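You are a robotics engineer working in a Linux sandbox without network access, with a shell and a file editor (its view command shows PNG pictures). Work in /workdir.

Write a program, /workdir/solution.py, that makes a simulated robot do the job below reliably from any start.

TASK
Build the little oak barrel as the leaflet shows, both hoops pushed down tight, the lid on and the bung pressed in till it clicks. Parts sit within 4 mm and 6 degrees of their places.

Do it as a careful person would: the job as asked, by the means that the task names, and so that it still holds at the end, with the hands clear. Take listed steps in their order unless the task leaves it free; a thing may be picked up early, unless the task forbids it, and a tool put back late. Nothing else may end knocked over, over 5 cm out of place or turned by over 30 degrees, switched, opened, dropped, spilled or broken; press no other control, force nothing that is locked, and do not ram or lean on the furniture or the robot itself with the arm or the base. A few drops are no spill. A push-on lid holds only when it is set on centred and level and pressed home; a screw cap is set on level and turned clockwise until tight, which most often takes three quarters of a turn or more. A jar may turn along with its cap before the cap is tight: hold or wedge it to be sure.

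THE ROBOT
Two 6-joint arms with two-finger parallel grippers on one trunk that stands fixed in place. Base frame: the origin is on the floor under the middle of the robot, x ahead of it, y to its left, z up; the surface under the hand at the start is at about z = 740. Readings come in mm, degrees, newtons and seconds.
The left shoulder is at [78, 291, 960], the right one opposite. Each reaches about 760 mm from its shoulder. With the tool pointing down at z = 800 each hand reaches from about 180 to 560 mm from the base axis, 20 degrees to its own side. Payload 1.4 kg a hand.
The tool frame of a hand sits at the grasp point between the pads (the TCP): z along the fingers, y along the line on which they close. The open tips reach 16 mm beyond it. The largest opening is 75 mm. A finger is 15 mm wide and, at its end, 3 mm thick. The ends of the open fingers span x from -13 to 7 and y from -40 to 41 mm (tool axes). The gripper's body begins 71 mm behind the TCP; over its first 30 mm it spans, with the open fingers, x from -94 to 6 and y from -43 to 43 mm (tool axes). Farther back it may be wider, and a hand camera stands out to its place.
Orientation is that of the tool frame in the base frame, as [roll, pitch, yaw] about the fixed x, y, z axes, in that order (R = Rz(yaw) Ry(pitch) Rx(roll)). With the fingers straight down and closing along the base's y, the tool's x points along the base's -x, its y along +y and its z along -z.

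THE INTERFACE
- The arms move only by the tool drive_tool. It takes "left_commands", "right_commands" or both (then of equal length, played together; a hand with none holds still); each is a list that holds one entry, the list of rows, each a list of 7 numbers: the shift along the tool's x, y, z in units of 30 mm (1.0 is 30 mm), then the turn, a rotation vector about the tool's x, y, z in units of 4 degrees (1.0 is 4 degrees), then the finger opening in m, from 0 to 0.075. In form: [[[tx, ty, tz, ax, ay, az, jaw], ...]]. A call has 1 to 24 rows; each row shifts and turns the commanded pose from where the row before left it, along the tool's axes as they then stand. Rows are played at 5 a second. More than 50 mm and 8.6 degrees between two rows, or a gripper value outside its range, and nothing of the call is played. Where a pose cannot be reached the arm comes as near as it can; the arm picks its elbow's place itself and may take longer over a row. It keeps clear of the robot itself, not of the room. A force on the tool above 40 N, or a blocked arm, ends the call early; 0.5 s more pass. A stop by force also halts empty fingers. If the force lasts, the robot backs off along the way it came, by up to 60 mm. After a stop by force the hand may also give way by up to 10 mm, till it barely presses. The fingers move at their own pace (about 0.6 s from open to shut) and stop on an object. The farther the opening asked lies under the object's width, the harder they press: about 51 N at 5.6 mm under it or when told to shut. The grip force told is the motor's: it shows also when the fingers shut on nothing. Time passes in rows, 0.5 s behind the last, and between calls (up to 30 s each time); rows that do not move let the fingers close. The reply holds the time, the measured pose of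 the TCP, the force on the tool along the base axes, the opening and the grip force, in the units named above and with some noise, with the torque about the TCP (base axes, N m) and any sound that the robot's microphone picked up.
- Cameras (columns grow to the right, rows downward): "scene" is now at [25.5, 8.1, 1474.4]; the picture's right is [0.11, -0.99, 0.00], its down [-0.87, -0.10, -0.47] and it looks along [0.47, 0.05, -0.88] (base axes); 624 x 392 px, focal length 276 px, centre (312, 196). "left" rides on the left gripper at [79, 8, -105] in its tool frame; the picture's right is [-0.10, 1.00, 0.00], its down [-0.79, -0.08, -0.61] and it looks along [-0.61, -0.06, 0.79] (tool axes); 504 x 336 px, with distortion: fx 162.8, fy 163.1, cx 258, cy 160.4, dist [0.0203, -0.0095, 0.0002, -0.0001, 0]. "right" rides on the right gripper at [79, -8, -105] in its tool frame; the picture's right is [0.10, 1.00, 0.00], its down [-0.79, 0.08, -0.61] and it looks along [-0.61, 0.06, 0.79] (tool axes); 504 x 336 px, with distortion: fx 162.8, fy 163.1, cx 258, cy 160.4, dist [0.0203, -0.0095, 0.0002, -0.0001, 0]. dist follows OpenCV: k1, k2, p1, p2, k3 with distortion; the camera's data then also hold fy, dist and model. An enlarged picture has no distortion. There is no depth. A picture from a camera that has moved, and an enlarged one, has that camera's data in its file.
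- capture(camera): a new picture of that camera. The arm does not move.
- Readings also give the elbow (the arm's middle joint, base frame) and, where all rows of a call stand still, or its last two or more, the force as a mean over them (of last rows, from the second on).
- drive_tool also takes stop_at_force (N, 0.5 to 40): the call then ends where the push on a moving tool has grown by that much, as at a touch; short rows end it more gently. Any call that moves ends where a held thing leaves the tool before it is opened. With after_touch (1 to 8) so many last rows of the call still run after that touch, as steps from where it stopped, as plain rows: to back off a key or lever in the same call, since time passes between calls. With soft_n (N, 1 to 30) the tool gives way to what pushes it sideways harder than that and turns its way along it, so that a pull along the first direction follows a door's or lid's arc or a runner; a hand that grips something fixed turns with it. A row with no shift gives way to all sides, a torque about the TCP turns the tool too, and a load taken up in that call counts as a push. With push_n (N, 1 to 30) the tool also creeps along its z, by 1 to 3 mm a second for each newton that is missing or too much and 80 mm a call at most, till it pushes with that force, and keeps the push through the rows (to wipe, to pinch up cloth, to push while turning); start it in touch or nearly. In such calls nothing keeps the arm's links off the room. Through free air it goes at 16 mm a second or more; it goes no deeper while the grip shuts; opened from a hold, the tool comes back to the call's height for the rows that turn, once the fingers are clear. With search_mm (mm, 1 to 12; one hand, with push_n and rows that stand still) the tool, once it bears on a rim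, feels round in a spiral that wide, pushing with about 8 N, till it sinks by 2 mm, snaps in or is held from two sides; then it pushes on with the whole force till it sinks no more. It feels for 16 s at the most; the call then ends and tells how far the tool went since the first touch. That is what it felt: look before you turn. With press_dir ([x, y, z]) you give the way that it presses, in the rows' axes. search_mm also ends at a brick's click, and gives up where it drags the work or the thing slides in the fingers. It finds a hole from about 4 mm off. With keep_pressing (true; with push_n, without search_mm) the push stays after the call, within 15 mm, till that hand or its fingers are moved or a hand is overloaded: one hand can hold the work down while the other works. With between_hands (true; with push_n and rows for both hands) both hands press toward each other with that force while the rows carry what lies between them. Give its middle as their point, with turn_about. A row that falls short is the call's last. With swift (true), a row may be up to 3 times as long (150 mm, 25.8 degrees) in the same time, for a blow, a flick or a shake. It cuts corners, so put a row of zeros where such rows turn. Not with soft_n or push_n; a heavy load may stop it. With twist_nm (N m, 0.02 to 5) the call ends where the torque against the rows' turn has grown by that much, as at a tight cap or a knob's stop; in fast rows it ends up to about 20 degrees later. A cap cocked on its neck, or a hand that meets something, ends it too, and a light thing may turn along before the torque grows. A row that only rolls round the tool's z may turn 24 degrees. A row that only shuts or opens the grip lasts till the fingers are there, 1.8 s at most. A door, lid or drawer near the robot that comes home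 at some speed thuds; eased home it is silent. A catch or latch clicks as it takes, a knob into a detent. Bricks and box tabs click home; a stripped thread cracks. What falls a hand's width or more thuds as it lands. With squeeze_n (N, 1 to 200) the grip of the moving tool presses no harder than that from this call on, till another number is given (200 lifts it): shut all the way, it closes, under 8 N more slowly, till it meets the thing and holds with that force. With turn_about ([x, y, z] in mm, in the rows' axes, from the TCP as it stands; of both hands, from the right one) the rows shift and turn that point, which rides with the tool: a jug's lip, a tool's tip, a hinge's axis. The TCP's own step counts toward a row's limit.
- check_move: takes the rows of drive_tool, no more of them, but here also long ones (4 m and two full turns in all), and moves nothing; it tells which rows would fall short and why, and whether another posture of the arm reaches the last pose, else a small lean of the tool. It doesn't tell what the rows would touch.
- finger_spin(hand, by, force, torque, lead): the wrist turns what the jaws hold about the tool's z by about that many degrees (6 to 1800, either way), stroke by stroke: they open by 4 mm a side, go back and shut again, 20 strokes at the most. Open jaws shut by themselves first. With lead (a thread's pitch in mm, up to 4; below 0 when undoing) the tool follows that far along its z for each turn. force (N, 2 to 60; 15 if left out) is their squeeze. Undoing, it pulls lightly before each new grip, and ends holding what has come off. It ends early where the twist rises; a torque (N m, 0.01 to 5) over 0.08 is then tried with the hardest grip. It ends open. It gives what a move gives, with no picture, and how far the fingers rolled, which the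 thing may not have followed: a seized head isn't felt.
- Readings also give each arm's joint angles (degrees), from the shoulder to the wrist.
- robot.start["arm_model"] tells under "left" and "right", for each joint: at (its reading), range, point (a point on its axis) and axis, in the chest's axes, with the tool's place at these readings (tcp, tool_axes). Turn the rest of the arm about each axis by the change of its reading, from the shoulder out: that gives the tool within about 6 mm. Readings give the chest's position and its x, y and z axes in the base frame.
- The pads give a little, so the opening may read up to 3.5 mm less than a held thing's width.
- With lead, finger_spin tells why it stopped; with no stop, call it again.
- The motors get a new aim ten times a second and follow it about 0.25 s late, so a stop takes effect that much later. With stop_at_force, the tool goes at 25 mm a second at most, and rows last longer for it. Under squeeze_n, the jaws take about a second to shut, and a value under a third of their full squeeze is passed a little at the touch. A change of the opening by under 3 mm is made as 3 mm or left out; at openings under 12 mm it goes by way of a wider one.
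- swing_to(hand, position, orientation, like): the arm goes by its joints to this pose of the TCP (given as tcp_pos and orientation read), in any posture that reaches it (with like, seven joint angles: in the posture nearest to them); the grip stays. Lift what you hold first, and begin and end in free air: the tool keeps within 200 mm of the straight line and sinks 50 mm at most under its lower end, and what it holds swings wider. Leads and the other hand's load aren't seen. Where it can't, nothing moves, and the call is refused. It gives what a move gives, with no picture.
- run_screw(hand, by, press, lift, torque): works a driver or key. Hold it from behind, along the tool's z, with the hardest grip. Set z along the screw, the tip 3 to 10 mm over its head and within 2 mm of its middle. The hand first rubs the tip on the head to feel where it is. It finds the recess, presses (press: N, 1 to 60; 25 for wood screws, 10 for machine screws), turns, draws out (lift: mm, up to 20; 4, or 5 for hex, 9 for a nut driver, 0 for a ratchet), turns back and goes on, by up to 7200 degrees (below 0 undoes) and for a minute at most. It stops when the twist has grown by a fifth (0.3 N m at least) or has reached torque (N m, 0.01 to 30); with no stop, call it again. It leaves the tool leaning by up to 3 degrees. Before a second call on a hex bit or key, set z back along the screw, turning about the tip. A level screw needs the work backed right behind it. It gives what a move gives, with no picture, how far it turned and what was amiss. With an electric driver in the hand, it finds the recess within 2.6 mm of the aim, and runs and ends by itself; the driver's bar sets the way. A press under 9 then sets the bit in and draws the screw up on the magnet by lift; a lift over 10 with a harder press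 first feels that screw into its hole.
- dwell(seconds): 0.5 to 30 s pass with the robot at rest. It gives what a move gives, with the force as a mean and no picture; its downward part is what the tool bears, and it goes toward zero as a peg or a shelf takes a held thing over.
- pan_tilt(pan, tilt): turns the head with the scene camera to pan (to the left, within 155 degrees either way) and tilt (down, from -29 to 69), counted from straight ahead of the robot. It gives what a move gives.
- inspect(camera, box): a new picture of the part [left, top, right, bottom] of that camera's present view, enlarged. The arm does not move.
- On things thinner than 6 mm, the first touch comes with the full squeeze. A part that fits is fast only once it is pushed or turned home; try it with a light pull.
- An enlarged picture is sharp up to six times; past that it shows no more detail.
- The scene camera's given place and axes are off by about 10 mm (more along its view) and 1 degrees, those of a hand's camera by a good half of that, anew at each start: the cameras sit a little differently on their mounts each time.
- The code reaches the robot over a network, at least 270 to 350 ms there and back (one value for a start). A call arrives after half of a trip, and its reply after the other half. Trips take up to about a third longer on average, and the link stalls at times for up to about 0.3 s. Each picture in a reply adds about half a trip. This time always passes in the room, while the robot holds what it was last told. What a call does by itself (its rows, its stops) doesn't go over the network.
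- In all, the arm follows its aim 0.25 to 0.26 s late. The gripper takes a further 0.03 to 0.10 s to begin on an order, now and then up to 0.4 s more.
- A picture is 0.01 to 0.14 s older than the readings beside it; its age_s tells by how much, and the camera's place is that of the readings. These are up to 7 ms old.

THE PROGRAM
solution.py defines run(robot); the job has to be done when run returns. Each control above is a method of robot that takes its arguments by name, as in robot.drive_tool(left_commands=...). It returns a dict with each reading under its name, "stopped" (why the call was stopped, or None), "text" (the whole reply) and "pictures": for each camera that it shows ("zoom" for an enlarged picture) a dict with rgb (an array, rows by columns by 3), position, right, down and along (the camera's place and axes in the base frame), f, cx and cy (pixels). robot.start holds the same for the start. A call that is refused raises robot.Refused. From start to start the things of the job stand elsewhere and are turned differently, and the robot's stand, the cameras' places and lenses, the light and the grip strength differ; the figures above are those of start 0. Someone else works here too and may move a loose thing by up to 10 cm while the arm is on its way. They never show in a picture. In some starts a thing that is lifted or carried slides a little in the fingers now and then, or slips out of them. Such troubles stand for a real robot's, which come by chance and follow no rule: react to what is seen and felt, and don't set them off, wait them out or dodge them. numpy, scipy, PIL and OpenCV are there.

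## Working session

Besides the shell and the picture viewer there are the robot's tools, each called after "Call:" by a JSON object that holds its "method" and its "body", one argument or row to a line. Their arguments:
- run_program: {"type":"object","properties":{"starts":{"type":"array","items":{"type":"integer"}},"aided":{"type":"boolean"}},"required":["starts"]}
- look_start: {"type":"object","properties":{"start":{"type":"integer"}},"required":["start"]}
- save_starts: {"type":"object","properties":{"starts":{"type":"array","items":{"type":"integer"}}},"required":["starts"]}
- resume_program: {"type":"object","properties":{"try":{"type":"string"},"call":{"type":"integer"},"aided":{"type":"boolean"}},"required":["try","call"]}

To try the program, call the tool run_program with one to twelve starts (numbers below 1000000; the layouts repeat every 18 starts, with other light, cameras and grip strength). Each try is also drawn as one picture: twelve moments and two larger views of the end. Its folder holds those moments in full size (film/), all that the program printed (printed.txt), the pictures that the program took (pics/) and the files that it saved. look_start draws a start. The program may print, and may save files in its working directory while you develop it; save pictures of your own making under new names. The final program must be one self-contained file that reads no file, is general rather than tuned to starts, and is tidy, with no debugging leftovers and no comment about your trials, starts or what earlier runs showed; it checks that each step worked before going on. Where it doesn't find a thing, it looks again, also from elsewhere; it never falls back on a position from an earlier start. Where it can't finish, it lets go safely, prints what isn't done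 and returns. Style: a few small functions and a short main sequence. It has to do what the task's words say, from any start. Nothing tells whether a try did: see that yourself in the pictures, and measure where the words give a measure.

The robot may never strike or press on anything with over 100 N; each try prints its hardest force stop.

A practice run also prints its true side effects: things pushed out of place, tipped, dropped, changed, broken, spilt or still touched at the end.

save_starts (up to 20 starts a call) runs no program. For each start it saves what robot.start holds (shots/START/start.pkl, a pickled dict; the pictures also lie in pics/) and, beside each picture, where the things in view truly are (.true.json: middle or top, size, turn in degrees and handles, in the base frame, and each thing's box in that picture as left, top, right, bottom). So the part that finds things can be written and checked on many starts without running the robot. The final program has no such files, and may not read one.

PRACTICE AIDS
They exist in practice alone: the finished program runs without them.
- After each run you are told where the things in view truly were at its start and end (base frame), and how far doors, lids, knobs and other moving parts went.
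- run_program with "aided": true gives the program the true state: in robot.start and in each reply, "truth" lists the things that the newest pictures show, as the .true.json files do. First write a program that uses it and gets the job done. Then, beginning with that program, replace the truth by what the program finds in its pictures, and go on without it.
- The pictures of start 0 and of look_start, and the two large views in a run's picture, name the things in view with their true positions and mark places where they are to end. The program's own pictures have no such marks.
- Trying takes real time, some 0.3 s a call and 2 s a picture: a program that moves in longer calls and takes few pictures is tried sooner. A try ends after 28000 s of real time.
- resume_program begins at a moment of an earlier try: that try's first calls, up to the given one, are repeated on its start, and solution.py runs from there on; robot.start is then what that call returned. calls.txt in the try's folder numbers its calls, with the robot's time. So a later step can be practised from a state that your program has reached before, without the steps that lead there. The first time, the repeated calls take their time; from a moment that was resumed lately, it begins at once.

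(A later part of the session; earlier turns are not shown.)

```bash
cd /workdir/dev; wc -l *.py; cat core.py vis.py
```

```text
   33 c1.py
   25 c2.py
   22 c3.py
   13 c4.py
   14 col.py
  106 core.py
   85 dbg.py
   32 e1.py
   26 e2.py
   12 e3.py
   12 e4.py
    8 e5.py
   15 e6.py
   13 e7.py
   14 f1.py
   38 f2.py
  122 find.py
   22 h1.py
   14 h2.py
   16 h3.py
   22 h4.py
   30 hull.py
  199 job.py
   34 kin0.py
   32 lib.py
  105 move0.py
    5 off.py
   44 parts.py
  143 plan.py
   95 rig.py
   10 s1.py
   18 s2.py
   24 s3.py
   55 shape.py
    7 t1.py
   18 t2.py
    7 t3.py
   29 t4.py
   14 t5.py
   25 t6.py
   11 t7.py
   11 t8.py
  119 vis.py
  185 world.py
 1884 total
import numpy as np
import cv2
from scipy.spatial.distance import cdist
from scipy.spatial.transform import Rotation as Rot

SIDE = {'left': 1, 'right': -1}
Q_LOW = np.array([-148, -88, 2, -88, 2, -118.])
Q_HIGH = np.array([173, 118, 175, 88, 178, 118.])
TABLE = 740.


def unit(v):
    v = np.asarray(v, float)
    return v / np.linalg.norm(v, axis=-1, keepdims=True)


def pose(R=np.eye(3), p=(0, 0, 0)):
    T = np.eye(4)
    T[:3, :3], T[:3, 3] = R, p
    return T


def shift(x=0., y=0., z=0.):
    return pose(p=(x, y, z))


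def turn(axis, degrees):
    c, s = np.cos(np.radians(degrees)), np.sin(np.radians(degrees))
    i, j = {'x': (1, 2), 'y': (2, 0), 'z': (0, 1)}[axis]
    T = np.eye(4)
    T[i, i], T[i, j], T[j, i], T[j, j] = c, -s, s, c
    return T


def inv(T):
    return pose(T[:3, :3].T, -T[:3, :3].T @ T[:3, 3])


def apply(T, points):
    return np.asarray(points, float) @ T[:3, :3].T + T[:3, 3]


def to_vec(T):
    """Shift in mm and rotation vector in degrees."""
    return np.r_[T[:3, 3], np.degrees(Rot.from_matrix(T[:3, :3]).as_rotvec())]


def from_vec(v):
    return pose(cv2.Rodrigues(np.radians(np.asarray(v[3:6], float)))[0], v[:3])


def links(hand, q):
    s = SIDE[hand]
    shoulder = shift(60, 300 * s, 960) @ turn('z', -s * q[0]) @ shift(20)
    elbow = shoulder @ turn('y', q[1]) @ shift(z=264)
    wrist = elbow @ turn('y', q[2]) @ shift(-60, 0, 245)
    palm = wrist @ turn('y', q[3]) @ shift(z=74) @ turn('x', s * (90 - q[4])) @ turn('z', -s * q[5])
    return shoulder, elbow, wrist, palm, palm @ shift(44, 0, 166.3)


def fk(hand, q):
    return links(hand, q)[-1]


def ik(hand, T):
    s = SIDE[hand]
    w = apply(T, (-44, 0, -166.3)) - (60, 300 * s, 960)
    yaw = np.degrees(np.arctan2(w[1], w[0]))
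    z = turn('z', -yaw)[:3, :3] @ T[:3, 2]
    pitch = np.arctan2(z[0], z[2]) % (2 * np.pi)
    r, h = np.hypot(w[0], w[1]) - 20 - 74 * np.sin(pitch), w[2] - 74 * np.cos(pitch)
    fore, d = np.hypot(60, 245), np.hypot(r, h)
    c = (d * d - 264 ** 2 - fore ** 2) / (2 * 264 * fore)
    if abs(c) > 1:
        return None
    bend = np.arccos(c)
    q2 = np.degrees(np.arctan2(r, h) - np.arctan2(fore * np.sin(bend), 264 + fore * np.cos(bend)))
    q3 = np.degrees(bend + np.arctan2(60, 245))
    q = np.array([-s * yaw, q2, q3, np.degrees(pitch) - q2 - q3, 90 + s * np.degrees(np.arcsin(z[1])), 0])
    x = fk(hand, q)[:3, :3].T @ T[:3, 0]
    q[5] = -s * np.degrees(np.arctan2(x[1], x[0]))
    return q


def margin(hand, T):
    q = ik(hand, T)
    if q is None:
        return -99.
    return min((q - Q_LOW).min(), (Q_HIGH - q).min(), q[2] - 25)


def cam_in_tool(hand):
    s = SIDE[hand]
    along = unit([-.609, -.0597 * s, .791])
    right = unit(np.cross(np.cross(along, [-.0976 * s, .995, 0]), along))
    return pose(np.c_[right, np.cross(along, right), along], (79, 8 * s, -105.5))


def down(x, y, z, yaw=0., pitch=0.):
    """Fingers down with the camera behind them, heading yaw, and swung forward by pitch."""
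    return shift(x, y, z) @ turn('z', yaw) @ turn('y', 180 - pitch)


def between(A, B, t):
    v = to_vec(inv(A) @ B)
    return A @ from_vec(v * t)

WOOD, IRON, DARK, HIDDEN = 1, 2, 3, 4


class Mesh:
    """A surface lofted through rings of points, of one material."""

    def __init__(self, rings, material):
        V = np.asarray(rings, float)
        B, D = np.roll(V, -1, 1), np.roll(V, -1, 0)
        self.V, self.material = V, material
        self.quads = np.stack([V, B, np.roll(B, -1, 0), D], 2)
        self.middle = self.quads.mean(2)
        self.normal = np.cross(self.quads[:, :, 2] - V, D - B)
        self.normal *= np.sign((self.normal * (self.middle - V.mean((0, 1)))).sum())

    def outline(self, eye):
        """Ends of the edges that lie between a face turned to the eye and one turned away."""
        front = (self.normal * (eye - self.middle)).sum(2) > 0
        a, b = front != np.roll(front, 1, 0), front != np.roll(front, 1, 1)
        return front, np.r_[self.quads[a][:, [0, 1]], self.quads[b][:, [0, 3]]]


def lathe(profile, material, n=48, sides=None):
    a = np.arange(n) * 2 * np.pi / n
    k = 1 if sides is None else 1 / np.cos((a + np.pi / sides) % (2 * np.pi / sides) - np.pi / sides)
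    return Mesh([np.c_[r * k * np.cos(a), r * k * np.sin(a), np.full(n, z)] for r, z in profile], material)


def block(low, high, material):
    (x0, y0, z0), (x1, y1, z1) = low, high
    ring = np.array([(x0, y0), (x1, y0), (x1, y1), (x0, y1)], float)
    mid = np.tile(ring.mean(0), (4, 1))
    return Mesh([np.c_[r, np.full(4, z)] for r, z in ((mid, z0), (ring, z0), (ring, z1), (mid, z1))], material)


class View:
    """A picture, with its redness (wood above 0, the mat below, iron near 0)."""

    def __init__(self, pic):
        self.f, self.centre = pic['f'], np.array([pic['cx'], pic['cy']]) - .5
        self.rgb = pic['rgb']
        rgb = cv2.GaussianBlur(pic['rgb'].astype(np.float32), (0, 0), .7)
        self.size = rgb.shape[:2]
        r, g, b = np.moveaxis(np.log(rgb + 10), 2, 0)
        tone = r - g + (g - b) / 2 * np.clip((rgb[..., 0] - 190) / 40, 0, 1)
        mat = tone[tone < -.07]
        cast = np.clip(np.median(mat) + .2, -.08, .08) if mat.size > tone.size / 30 else 0
        self.tone = (tone - cast).astype(np.float32)
        self.red = (rgb[..., 0] * np.exp(-cast) - rgb[..., 1]).astype(np.float32)
        self.light = rgb.mean(2)

    def project(self, P):
        return self.f * P[..., :2] / np.maximum(P[..., 2:], 1) + self.centre


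def sample(image, uv, border=cv2.BORDER_REPLICATE, kind=cv2.INTER_LINEAR):
    uv = uv.astype(np.float32).reshape(len(uv), -1, 2)
    return cv2.remap(image, uv[..., 0], uv[..., 1], kind, borderMode=border)


def render(view, things):
    """Label picture of [(mesh, pose in the camera's frame)]: 0 or a mesh's number from 1 on."""
    polygons, depth, label = [], [], []
    for k, (mesh, T) in enumerate(things):
        front, _ = mesh.outline(inv(T)[:3, 3])
        Q = apply(T, mesh.quads[front])
        Q = Q[Q[..., 2].min(1) > 20]
        polygons += list(np.round(view.project(Q) * 16).astype(np.int32))
        depth += list(np.linalg.norm(Q.mean(1), axis=1))
        label += [k + 1] * len(Q)
    image = np.zeros(view.size, np.uint8)
    for i in np.argsort(depth)[::-1]:
        cv2.fillConvexPoly(image, polygons[i], label[i], shift=4)
    return image


def edges(view, things, count):
    """Points on the visible outline of the first meshes: their mesh, place on it, outward normal and sign of the step in redness."""
    image = render(view, things)
    material = np.array([0] + [m.material for m, _ in things])
    found = []
    for k, (mesh, T) in enumerate(things[:count]):
        E = mesh.outline(inv(T)[:3, 3])[1]
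        length = np.linalg.norm(E[:, 1] - E[:, 0], axis=1)
        n = np.round(length / 2.5).astype(int) + (length > 0.5) * (length < 1.25)
        i = np.repeat(np.arange(len(E)), n)
        if not len(i):
            continue
        t = np.concatenate([(np.arange(m) + .5) / m for m in n if m])[:, None]
        P = E[i, 0] * (1 - t) + E[i, 1] * t
        uv, ends = view.project(apply(T, P)), view.project(apply(T, E[i]))
        normal = unit((ends[:, 1] - ends[:, 0])[:, ::-1] * [1, -1] + 1e-9)
        a, b = sample(image, uv[:, None] + normal[:, None] * [[-2.5], [2.5]], kind=cv2.INTER_NEAREST).T
        normal[b == k + 1] *= -1
        beyond = material[np.where(a == k + 1, b, a)]
        ok = ((a == k + 1) != (b == k + 1)) & np.isin(beyond, {WOOD: [0, IRON, DARK], IRON: [0, WOOD]}.get(mesh.material, []))
        ok &= (uv > 4).all(1) & (uv < np.array(view.size[::-1]) - 5).all(1)
        found.append(np.c_[np.full(len(P), k), P, uv, normal, np.full(len(P), mesh.material), beyond][ok])
    return np.concatenate(found) if found else np.zeros((0, 10))


def match(view, E, reach):
    """How far along its normal each outline point lies from the picture's edge (nan where there is none)."""
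    t = np.arange(-int(reach) - 3, int(reach) + 4)
    uv = E[:, None, 4:6] + E[:, None, 6:8] * t[:, None]
    across = E[:, None, 6:8][..., ::-1] * [1, -1]
    tone, red = (sum(sample(m, uv + across * s) for s in (-1.5, 0, 1.5)) / 3 for m in (view.tone, view.red))
    wood, to_wood = (E[:, 8:9] == WOOD), (E[:, 9:10] == WOOD)
    inside, outside = tone[:, :-6], tone[:, 6:]
    dull = (red[:, :-6] > .55 * red[:, 6:]) & (inside < .2) & (outside < -.08)
    plain = np.where(E[:, 9:10] == DARK, red[:, 6:] < .5 * red[:, :-6], outside < .17)
    fits = np.where(wood, (inside > .17) & plain, np.where(to_wood, (inside < .17) & (outside > .17), dull))
    step = (red[:, :-2] - red[:, 2:]) * np.where(to_wood, -1, 1)
    score = np.maximum(step[:, 2:-2], 0) ** .5 * fits * (step[:, 2:-2] >= np.maximum(step[:, 1:-3], step[:, 3:-1])) * (step[:, 2:-2] > 1.5)
    best = np.argmax(score * np.exp(-.7 * (t[3:-3] / reach) ** 2), 1)
    i = np.arange(len(E))
    a, b, c = (step[i, best + d] for d in (1, 2, 3))
    return np.where(score[i, best] > 0, t[best + 3] + (a - c) / (2 * np.minimum(a - 2 * b + c, -1e-6)), np.nan)
```

```bash
cd /workdir/dev; cat parts.py world.py
```

```text
def stave_radius(z):
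    return 64 - 12 * (z / 80) ** 2


def loft(rings, material):
    rings = np.array(rings, float)
    return Mesh([0 * rings[0] + rings[0].mean(0), *rings, 0 * rings[0] + rings[-1].mean(0)], material)


def stave_meshes():
    """A stave, with x outward and z along it, and its charred inside."""
    a = np.radians(np.linspace(-22.5, 22.5, 7))
    wood, char = [], []
    for z in (-80, -69, -58.5, -44, -30.5, -15, 0, 15, 30.5, 44, 58.5, 69, 80):
        inner = np.interp(abs(z), [30.5, 58.5], [51.5, 42]) * np.array([(1, np.tan(a[-1])), (1, -np.tan(a[-1]))])
        wood.append(np.c_[np.r_[stave_radius(z) * np.c_[np.cos(a), np.sin(a)], inner] - (53, 0), np.full(9, z)])
        char.append(wood[-1][[-2, -1, -1, -2]] - np.outer([.2, .2, .1, .1], [1, 0, 0]))
    return [loft(wood, WOOD), loft(char[2:-2], DARK)]


SHAPES = {
    'stave': stave_meshes(),
    'foot': [lathe([(0, 0), (54, 0), (60, 25), (58.5, 25), (53.2, 4), (0, 4)], IRON), lathe([(0, 4.5), (41.7, 4.5), (41.7, 25.4), (0, 25.4)], WOOD, sides=8)],
    'large hoop': [lathe([(62.2, 0), (64, 0), (61.3, 16.5), (59.5, 16.5)], IRON)],
    'small hoop': [lathe([(58.2, 0), (60, 0), (55.9, 16.3), (54.1, 16.3)], IRON)],
    'lid': [lathe([(12, 0), (39, 0), (40, 7), (52, 7), (52, 15.4), (12, 15.4)], WOOD), lathe([(0, -1), (12, -1), (12, 0), (0, 0)], DARK),
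            *(block((s * 32.2 - 5.3, -31.4, 15.4), (s * 32.2 + 5.3, 31.4, 29.6), WOOD) for s in (1, -1))],
    'bung': [lathe([(0, 0), (10, 0), (11.4, 2), (11.5, 11), (14.5, 11), (15.3, 28), (13.3, 30), (0, 30)], WOOD, 32)],
}
POINTS = {kind: np.unique(np.concatenate([m.V[:, ::-(-m.V.shape[1] // 24)].reshape(-1, 3) for m in meshes if m.material != DARK]), axis=0) for kind, meshes in SHAPES.items()}
PLAY = [1, 1, 1, .25, .25, .25]


def finger(side):
    rows = ((16, -4.5, 6.4, .1, 2.5, 1.5), (13, -6.7, 7, 0, 3.1, 2.5), (1, -17.2, 7.2, 0, 5.2, 5), (-12, -28.7, 7.8, .8, 7.2, 12),
            (-30, -44, 9.6, 1.8, 12.7, 22), (-45, -58, 11, 2.5, 18, 28))
    return loft([np.array([(a, i, z), (b, i, z), (b, t, z), (a, u, z)]) * (1, side, 1) for z, a, b, i, t, u in rows], IRON)


FINGERS = {s: finger(s) for s in (1, -1)}
LIMBS = [(1, block((-40, -45, 0), (40, 45, 290), HIDDEN)), (2, block((-95, -40, -30), (-20, 40, 250), HIDDEN)),
         (3, block((-35, -40, -35), (75, 40, 110), HIDDEN)), (5, block((-35, -35, 0), (35, 35, 90), HIDDEN)),
         (5, block((-50, -50, 85), (48, 50, 112), HIDDEN))]

JOINT_AXES = 'zyyyxz'


def joint_steps(hand, q):
    s = SIDE[hand]
    return [turn('z', -s * q[0]), shift(20) @ turn('y', q[1]), shift(z=264) @ turn('y', q[2]),
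            shift(-60, 0, 245) @ turn('y', q[3]), shift(z=74) @ turn('x', s * (90 - q[4])), turn('z', -s * q[5])]


class World:
    """Where everything truly is: one Kalman filter over the errors of the arms and cameras and the poses of the parts."""

    def __init__(self):
        self.local, self.parent, self.slot, self.P = {}, {}, {}, np.zeros((0, 0))
        self.q, self.gap, self.head, self.mat = {}, {}, np.eye(4), None
        self.add('scene', np.eye(4), [8, 8, 12, 1, 1, 1])
        for hand in SIDE:
            self.add(hand + ' base', np.eye(4), [8, 8, 8, 1, 1, 1])
            for i, axis in enumerate(JOINT_AXES):
                self.add(f'{hand} {i}', np.eye(4), [1, 1, 1] + [2 if a == axis else .2 for a in 'xyz'])
            self.add(hand + ' play', np.eye(4), PLAY)
            self.add(hand + ' camera', np.eye(4), [5, 5, 8, .8, .8, .8])

    def add(self, name, T, spread, axes=np.eye(3)):
        if name not in self.slot:
            self.slot[name] = slice(len(self.P), len(self.P) + 6)
            self.P = np.pad(self.P, (0, 6))
        self.local[name] = T
        self.P[self.slot[name]] = self.P[:, self.slot[name]] = 0
        self.loosen(name, spread, axes)

    def loosen(self, name, spread, axes=np.eye(3), pivot=(0, 0, 0)):
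        A = np.block([[axes, np.radians(np.cross(pivot, axes.T).T)], [0 * axes, axes]]) * spread
        self.P[self.slot[name], self.slot[name]] += A @ A.T

    def put(self, name, T, spread, parent=None):
        """Sets a part at the pose T, with that spread along and about the base's axes, riding on parent."""
        self.add(name, inv(self.pose(parent)) @ T, spread, T[:3, :3].T)
        self.parent[name] = parent

    def turn_over(self, name, D):
        """Gives a symmetric part the frame that lies turned by D from its present one."""
        A = np.kron(np.eye(2), D[:3, :3].T)
        self.P[self.slot[name]] = A @ self.P[self.slot[name]]
        self.P[:, self.slot[name]] = self.P[:, self.slot[name]] @ A.T
        self.local[name] = self.local[name] @ D

    def attach(self, name, parent):
        """Lets a part ride on another thing from now on, keeping what is known of where it is."""
        (T, old), (N, new) = self.chain(name), self.chain(parent)
        rows = np.zeros((6, len(self.P)))
        for sign, frames in ((1, old), (-1, new)):
            for frame, F in frames:
                D = inv(T) @ F
                R, lever = D[:3, :3], np.radians(np.cross(D[:3, 3], D[:3, :3].T).T)
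                rows[:, self.slot[frame]] += sign * np.block([[R, lever], [0 * R, R]])
        self.P[self.slot[name]] = rows @ self.P
        self.P[:, self.slot[name]] = self.P @ rows.T
        self.local[name], self.parent[name] = inv(N) @ T, parent

    def moved(self, hand, q, gap):
        keep = np.exp(-(np.abs(q - self.q.get(hand, q)).max() / 40) ** .7)
        name = hand + ' play'
        self.local[name] = from_vec(keep * to_vec(self.local[name]))
        self.P[self.slot[name]] *= keep
        self.P[:, self.slot[name]] *= keep
        self.loosen(name, np.sqrt(1 - keep ** 2) * np.array(PLAY))
        self.q[hand], self.gap[hand] = q, gap

    def chain(self, name, q=None):
        """The pose of a hand, camera or part, and the uncertain frames that it hangs on."""
        if name is None:
            return np.eye(4), []
        if name in SIDE:
            steps = list(zip([f'{name} {i}' for i in range(6)], joint_steps(name, self.q[name] if q is None else q)))
            steps.insert(4, (name + ' play', np.eye(4)))
            T, frames = np.eye(4), []
            for frame, step in [(name + ' base', shift(60, 300 * SIDE[name], 960))] + steps:
                T = T @ step @ self.local[frame]
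                frames.append((frame, T))
            return T @ shift(44, 0, 166.3), frames
        if name == 'scene':
            T, frames = self.head, []
        elif name.endswith(' camera'):
            T, frames = self.chain(name[:-7])
            T = T @ cam_in_tool(name[:-7])
        else:
            T, frames = self.chain(self.parent[name])
        T = T @ self.local[name]
        return T, frames + [(name, T)]

    def pose(self, name):
        return self.chain(name)[0]

    def points(self, name):
        return apply(self.pose(name), POINTS[kind_of(name)])

    def on(self, parent):
        return [n for n, p in self.parent.items() if p == parent]

    def reading_for(self, hand, T):
        """The pose that the hand must read to be truly at T."""
        R = T
        for _ in range(3):
            q = ik(hand, R)
            if q is None:
                break
            R = R @ inv(self.chain(hand, q)[0]) @ T
        return R

    def things(self, sought):
        """All meshes with their poses and the frames they hang on, those sought first."""
        out = []
        for name in list(sought) + [n for n in [*self.parent, *SIDE] if n not in sought]:
            T, frames = self.chain(name)
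            if name in SIDE:
                out += [(name, mesh, T @ shift(y=s * self.gap[name] / 2), frames) for s, mesh in FINGERS.items()]
            else:
                out += [(name, mesh, T, frames) for mesh in SHAPES[kind_of(name)]]
        for hand in SIDE:
            frames = dict(self.chain(hand)[1])
            out += [(None, mesh, frames[f'{hand} {i}'], []) for i, mesh in LIMBS]
        return out

    def measure(self, view, camera, sought):
        """The visible outline points of the things sought, their owners, and how they shift with each unknown."""
        C, own = self.chain(camera)
        things = self.things(sought)
        E = edges(view, [(m, inv(C) @ T) for _, m, T, _ in things], sum(t[0] in sought for t in things))
        J = np.zeros((len(E), len(self.P)))
        for k, (_, _, T, frames) in enumerate(things):
            on = E[:, 0] == k
            if not on.any():
                continue
            P = apply(T, E[on, 1:4])
            c, n = apply(inv(C), P), E[on, 6:8]
            g = np.c_[n, -(n * c[:, :2]).sum(1) / c[:, 2]] * view.f / c[:, 2:] @ C[:3, :3].T
            for sign, group in ((1, frames), (-1, own)):
                for name, F in group:
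                    a = g @ F[:3, :3]
                    J[on, self.slot[name]] += sign * np.c_[a, np.radians(np.cross(apply(inv(F), P), a))]
        return E, np.array([things[int(k)][0] for k in E[:, 0]]), J

    def fit(self, view, camera, sought, reach=None):
        """Lays the outlines on the picture. Returns the new frames and covariance, and the share of each outline found."""
        before, x, P = dict(self.local), np.zeros(len(self.P)), self.P
        for last in range(14):
            E, owner, J = self.measure(view, camera, sought)
            if len(E) < 10:
                break
            if reach is None:
                reach = np.clip(2.5 * np.percentile(np.sqrt((J @ self.P * J).sum(1)), 80), 6, 70)
            d = match(view, E, reach)
            ok = np.isfinite(d)
            used = np.abs(J).max(0) > 1e-9
            A, d, step = J[ok][:, used], d[ok], np.zeros(len(x))
            for scale in np.geomspace(reach, max(reach / 6, .5), 6):
                w = (1 + ((d - A @ step[used]) / scale) ** 2) ** -2 / max(reach / 2, 1.5) ** 2
                H = A.T @ (A * w[:, None])
                gain = self.P[:, used] @ np.linalg.inv(np.eye(len(H)) + H @ self.P[np.ix_(used, used)])
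                step = gain @ (A.T @ (w * (d + A @ x[used]))) - x
            x, P = x + step, self.P - gain @ H @ self.P[used]
            self.local = {n: T @ from_vec(x[self.slot[n]]) for n, T in before.items()}
            if reach <= 3:
                break
            reach = max(reach * .65, 3)
        E, owner, _ = self.measure(view, camera, sought)
        good = np.abs(match(view, E, 3)) < 1.2 if len(E) else np.zeros(0)
        share = {n: good[owner == n].mean() if (owner == n).sum() >= 12 else None for n in sought}
        after, self.local = self.local, before
        return after, (P + P.T) / 2, share

    def see(self, view, camera, sought, least=.5):
        """Updates the filter from a picture, leaving out the things that aren't where they were thought. Returns the shares found."""
        sought, shares = list(sought), {}
        while sought:
            local, P, share = self.fit(view, camera, sought)
            shares.update(share)
            poor = [n for n in sought if share[n] is not None and share[n] < least]
            if not poor:
                self.local, self.P = local, P
                break
            sought = [n for n in sought if n not in poor]
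        return shares
```

```bash
cd /workdir/dev; cat find.py plan.py
```

```text
GRID, CORNER = 2., np.array([130., -700.])
PARTS = ['foot', 'lid', 'large hoop', 'small hoop', *(f'stave {i}' for i in range(8)), 'bung']


def kind_of(name):
    return name.rstrip(' 0123456789')


def heading(v):
    return np.degrees(np.arctan2(v[1], v[0]))


def lies(kind):
    """The ways in which a part can lie on the table, the usual one first."""
    return {'foot': [turn('z', a) for a in (0, 15, 30)],
            'stave': [shift(z=11.2) @ turn('y', -90), shift(z=11) @ turn('y', 90),
                      *(shift(z=20.3) @ turn('x', a) @ turn('y', -90) for a in (112.5, -112.5))]}.get(kind, [np.eye(4)])


def table_spread(kind, across):
    return [across, across, .5, *([1, .3] if kind == 'stave' else [.2, .2]), across / 3]


def top_view(world, views, camera):
    """Masks of wood, iron and mat as seen from above, without the things already known."""
    x, y = np.meshgrid(CORNER[0] + GRID * np.arange(330), CORNER[1] + GRID * np.arange(700), indexing='ij')
    C = inv(world.pose(camera))
    c = apply(C, np.stack([x, y, 0 * x + TABLE + 14], -1))
    tone, light = np.zeros((2, *x.shape), np.float32)
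    for view in views:
        uv = view.project(c)
        inside = ((uv > 0) & (uv < np.array(view.size[::-1]) - 1)).all(-1) & (c[..., 2] > 1)
        mat_light = np.median(view.light[view.tone < -.1]) if (view.tone < -.1).any() else 100
        known = cv2.dilate(render(view, [(m, C @ T) for _, m, T, _ in world.things([])]), np.ones((5, 5))) > 0
        tone[inside] = sample(np.where(known, np.float32(-.2), view.tone), uv)[inside]
        light[inside] = sample(np.where(known, np.float32(1), view.light / mat_light), uv)[inside]
    wood, iron = (tone > .17) & (light > .3), (light > 0) & (light < .55) & (tone < .17)
    mat = (tone < -.08) & ~iron
    if world.mat is None:
        _, labels, stats, _ = cv2.connectedComponentsWithStats(mat.astype(np.uint8))
        world.mat = cv2.morphologyEx((labels == np.argmax(np.r_[0, stats[1:, 4]])).astype(np.uint8), cv2.MORPH_CLOSE, np.ones((75, 75)))
    return [(m * world.mat).astype(np.float32) for m in (wood, iron, mat)]


def spots(kind, wood, iron, mat):
    """Likely (x, y, yaw) of parts of one kind, the best first."""
    u, v = np.mgrid[-50:51, -50:51] * GRID
    r = np.hypot(u, v)

    def mean(mask, where):
        return cv2.filter2D(mask, -1, (where / where.sum()).astype(np.float32), borderType=cv2.BORDER_CONSTANT)

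    yaws = [0]
    if kind == 'stave':
        yaws, scores = range(-90, 90, 6), []
        for a in np.radians(yaws):
            along, across = np.abs(u * np.cos(a) + v * np.sin(a)), np.abs(v * np.cos(a) - u * np.sin(a))
            body = np.maximum(along - 80, across - .383 * stave_radius(np.minimum(along, 80)))
            scores.append(mean(np.maximum(wood, .8 * iron), body < -1) * mean(1 - wood, (body > 1) & (body < 8)))
    elif kind == 'foot':
        scores = [mean(wood, r < 38) * mean(1 - wood - mat, (r > 48) & (r < 57))]
    elif kind == 'lid':
        scores = [mean(wood, (r > 16) & (r < 50)) * mean(1 - wood, (r > 56) & (r < 64))]
    elif kind == 'bung':
        scores = [mean(wood, r < 13) * mean(1 - wood, (r > 24) & (r < 32))]
    else:
        scores = [np.minimum(1.3 * mean(iron, (r > 55) & (r < 64)), 1) * mean(mat, r < 44) * (.5 + .5 * mean(mat, (r > 72) & (r < 80)))]
    score, best = np.max(scores, 0), np.argmax(scores, 0)
    out = []
    while score.max() > .35 and len(out) < 3:
        i, j = np.unravel_index(score.argmax(), score.shape)
        out.append((*(CORNER + GRID * np.array([i, j])), yaws[best[i, j]]))
        cv2.circle(score, (int(j), int(i)), 18, 0, -1)
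    return out


def nearest_view(world, views, camera, point):
    c = apply(inv(world.pose(camera)), point)
    return min(views, key=lambda v: np.abs(v.project(c) / v.size[::-1] - .5).max())


def find(world, views, camera, name):
    """Looks for a part on the table, and enters it if it is there."""
    kind, best = kind_of(name), (.5, None)
    world.parent.pop(name, None)
    for x, y, yaw in spots(kind, *top_view(world, views, camera)):
        view = nearest_view(world, views, camera, (x, y, TABLE))
        for lie in lies(kind):
            world.put(name, shift(x, y, TABLE) @ turn('z', yaw) @ lie, table_spread(kind, 25))
            local, P, share = world.fit(view, camera, [name], 10)
            score = (share[name] or 0) * (charred_as_seen(world, view, camera, name) if kind == 'stave' else 1)
            best = max(best, (score, (local, P, view)), key=lambda b: b[0])
        if kind == 'stave' and best[1]:
            break
    if best[1] is None:
        world.parent.pop(name, None)
        return False
    world.local, world.P, view = best[1]
    if kind == 'lid':
        world.turn_over(name, turn('z', batten_yaw(world, view, camera)))
    return True


def charred_as_seen(world, view, camera, name):
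    """The share of a stave's face that is light where its wood should show, and dark where its charred inside should."""
    T = inv(world.pose(camera)) @ world.pose(name)
    label = render(view, [(mesh, T) for mesh in SHAPES['stave']])
    bright = view.red > .35 * np.percentile(view.red[label > 0], 95) if label.any() else label
    return ((label == 1) == bright)[label > 0].mean() ** .5 if label.any() else 0


def batten_yaw(world, view, camera):
    """How far the lid's battens are turned from where they were thought to be."""
    T, light = inv(world.pose(camera)) @ world.pose('lid'), np.log(view.light + 10)
    x, y = np.meshgrid(np.add.outer([-37.5, -26.9, 26.9, 37.5], [-1.2, 1.2]), np.linspace(-28, 28, 20), indexing='ij')
    lines = np.stack([x, y, 0 * x + 29.6], -1)

    def contrast(yaw):
        seen = sample(light, view.project(apply(T @ turn('z', yaw), lines)))
        return np.abs((seen[::2] - seen[1::2]).mean(1)).sum()
    return max(np.arange(-90, 90, 1.), key=contrast)

MIRROR = np.diag([1., -1, 1, 1])
OTHER = {'left': 'right', 'right': 'left'}
SITE = shift(330, 0, TABLE)


def beads(a, b, r, n):
    return np.c_[np.linspace(a, b, n), np.full(n, r)]


def carried(T, balls):
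    return np.c_[apply(T, balls[:, :3]), balls[:, 3]]


HAND = np.concatenate([*(beads((x, -35, -86), (x, 35, -86), 22, 3) for x in (-76, -44, -12)), beads((-44, 0, -110), (-44, 0, -166), 38, 3),
                       beads((0, 0, -150), (60, 0, -140), 22, 3), beads((90, -12, -120), (90, 12, -120), 32, 2)])
SHOULDERS = np.r_[beads((60, 300, 860), (60, 300, 980), 60, 4), beads((60, -300, 860), (60, -300, 980), 60, 4)]
BARREL = np.concatenate([carried(SITE @ turn('z', a), beads((44, 0, 22), (44, 0, 146), 24, 6)) for a in range(0, 360, 30)])


def arm_balls(hand, q, jaw):
    """Balls (x, y, z, radius) that cover the fingers, and balls that cover the rest of the arm."""
    shoulder, elbow, wrist, palm, tool = links(hand, q)
    finger = np.r_[beads((1, jaw / 2 + 1, 11), (0, jaw / 2 + 8, -60), 6, 6), beads((-12, jaw / 2 + 1, -8), (-55, jaw / 2 + 14, -55), 10, 5)]
    return carried(tool, np.r_[finger, finger * (1, -1, 1, 1)]), np.r_[
        carried(tool, HAND), beads(wrist[:3, 3], palm[:3, 3], 45, 3), beads(apply(elbow, (-60, 0, 0)), wrist[:3, 3], 45, 7),
        beads(shoulder[:3, 3], elbow[:3, 3], 50, 6)]


def part_balls(world, names):
    return np.pad(np.concatenate([np.zeros((0, 3)), *map(world.points, names)]), ((0, 0), (0, 1)), constant_values=2)


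def distance(A, B):
    return (cdist(A[:, :3], B[:, :3]) - A[:, 3:] - B[:, 3]).min(initial=999)


def from_robot(q, hand):
    """How far a hand is from the robot's platform and shoulders."""
    balls = carried(fk(hand, q), HAND)
    platform = np.hypot(np.maximum(balls[:, 0] - 146, 0), np.maximum(balls[:, 2] - 843, 0)) - balls[:, 3]
    return min(platform.min(), distance(balls, SHOULDERS))


def room(hand, T, jaw, obstacles):
    """How far a hand at T is from the obstacles and the table in mm, or from its joints' ends in degrees, whichever is less."""
    free = margin(hand, T)
    if free < 0:
        return free - 99
    q = ik(hand, T)
    fingers, arm = arm_balls(hand, q, jaw)
    return min(free, from_robot(q, hand), distance(fingers, obstacles) + 14, distance(arm, obstacles), (arm[:, 2] - arm[:, 3]).min() - TABLE)


def pinch(way, pitch):
    """A hand above the origin, which its fingertips just reach; they close along x, and the hand leans by pitch along y."""
    depth = 7 * np.cos(np.radians(pitch)) + 7.4 * np.sin(np.radians(pitch))
    return shift(z=depth) @ turn('x', 180) @ turn('z', 90 * way) @ turn('y', -pitch) @ shift(1, 0, -9)


def grips(kind):
    """The hand's poses in a part's frame by which it can be taken, the best first."""
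    if kind == 'stave':
        return [turn('x', end) @ shift(9) @ turn('y', -90) @ turn('z', 180) @ turn('y', -pitch) for pitch in (0, -8, -15) for end in (0, 180)]
    spots = {'foot': [turn('z', a) @ shift(55.9, 0, 11) @ turn('y', 13.5) for a in range(0, 360, 45)],
             'large hoop': [turn('z', a) @ shift(62, 0, 7) @ turn('y', -9.3) for a in range(0, 360, 20)],
             'small hoop': [turn('z', a) @ shift(57.4, 0, 7) @ turn('y', -14) for a in range(0, 360, 20)],
             'lid': [shift(x, 0, 18) for x in (-32.2, 32.2)],
             'bung': [turn('z', a) @ shift(z=16) for a in range(0, 180, 20)]}[kind]
    return [spot @ pinch(way, pitch) for pitch in (15, 0, 28, 40) for spot in spots for way in (1, -1)]


JAW = {'stave': 66, 'foot': 15, 'large hoop': 26, 'small hoop': 26, 'lid': 34, 'bung': 54}


def choose_grip(world, name, hands, goals=(), extra=np.zeros((0, 4))):
    """The room, hand, grip and goal with which a part is best taken and brought to one of the goals."""
    kind, T = kind_of(name), world.pose(name)
    obstacles = np.r_[part_balls(world, [n for n in world.parent if n != name]), extra]
    ranked = list(zip(grips(kind), np.linspace(0, 4, len(grips(kind)))))
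    options = sorted(((min(room(h, T @ g, JAW[kind], obstacles), 22) - rank, h, g) for h in hands for g, rank in ranked), key=lambda o: -o[0])
    best = (-99, None, None, None)
    for free, hand, grip in options:
        if free <= best[0]:
            break
        goal = max(goals, key=lambda G: margin(hand, G @ grip), default=T)
        free = min(free, *(room(hand, G @ grip, JAW[kind], obstacles[:0]) for G in (goal, shift(z=70) @ T)))
        if free > best[0]:
            best = (free, hand, grip, goal)
    return best


def free_spot(world, name, hand, grip):
    """A place on the mat, on that hand's side, where a part is out of the way and can be taken again."""
    kind, T = kind_of(name), world.pose(name)
    obstacles = np.r_[part_balls(world, [n for n in world.parent if n != name]), BARREL]
    own, mat = carried(inv(T), part_balls(world, [name])), cv2.erode(world.mat, np.ones((21, 21)), borderValue=0)
    spots = [shift(x, y * SIDE[hand], T[2, 3]) @ turn('z', a) @ pose(T[:3, :3]) for x in range(240, 560, 20) for y in range(140, 580, 20) for a in (0, 30, -30, 60, -60, 90, -90)]
    for G in sorted(spots, key=lambda G: np.linalg.norm(to_vec(inv(T) @ G))):
        balls = carried(G, own)
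        if (sample(mat, ((balls[:, :2] - CORNER) / GRID)[:, ::-1]).min() and distance(balls, obstacles) > 22
                and room(hand, G @ grip, JAW[kind], obstacles) > 18):
            return G
    raise Trouble(f'no room to put the {kind} aside')


def raised(T, z):
    return shift(z=max(0, z - T[2, 3])) @ T


def rest(hand):
    return down(310, 340 * SIDE[hand], 960)


def route(world, hand, goal, jaw, vias=()):
    """Poses that take a hand, and what it holds, to a goal by its joints without touching anything."""
    start, held, other = world.pose(hand), world.on(hand), OTHER[hand]
    load = carried(inv(start), part_balls(world, held))
    there = ik(other, world.pose(other))
    obstacles = np.concatenate([part_balls(world, [n for n in world.parent if n not in held]),
                                *arm_balls(other, world.q[other] if there is None else there, world.gap[other])])

    def clear(q):
        balls = np.concatenate([*arm_balls(hand, q, jaw), carried(fk(hand, q), load)])
        return min(distance(balls, obstacles), (balls[:, 2] - balls[:, 3]).min() - TABLE, from_robot(q, hand))

    routes = [[], *([via] for via in vias)]
    for z in (900, 980):
        routes += [[raised(goal, z)], [raised(start, z)], [raised(start, z), raised(goal, z)], [raised(start, z), rest(hand), raised(goal, z)]]
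    first, last, best = ik(hand, start), ik(hand, goal), (-999, None)
    if last is None:
        raise Trouble(f'the {hand} hand cannot reach {goal[:3, 3].round()}')
    first = world.q[hand] if first is None else first
    enough = min(25, clear(first) - 3, clear(last) - 3)
    for way in [r for r in routes if all(margin(hand, T) > 6 for T in r)]:
        Q = [first, *(ik(hand, T) for T in way), last]
        least = min(clear(q) for a, b in zip(Q, Q[1:]) for q in np.linspace(a, b, int(np.abs(b - a).max() / 5) + 2))
        best = max(best, (least, way), key=lambda b: b[0])
        if least >= enough:
            break
    if best[0] < min(enough, 3):
        raise Trouble(f'no clear way for the {hand} hand')
    return [*best[1], goal]
```

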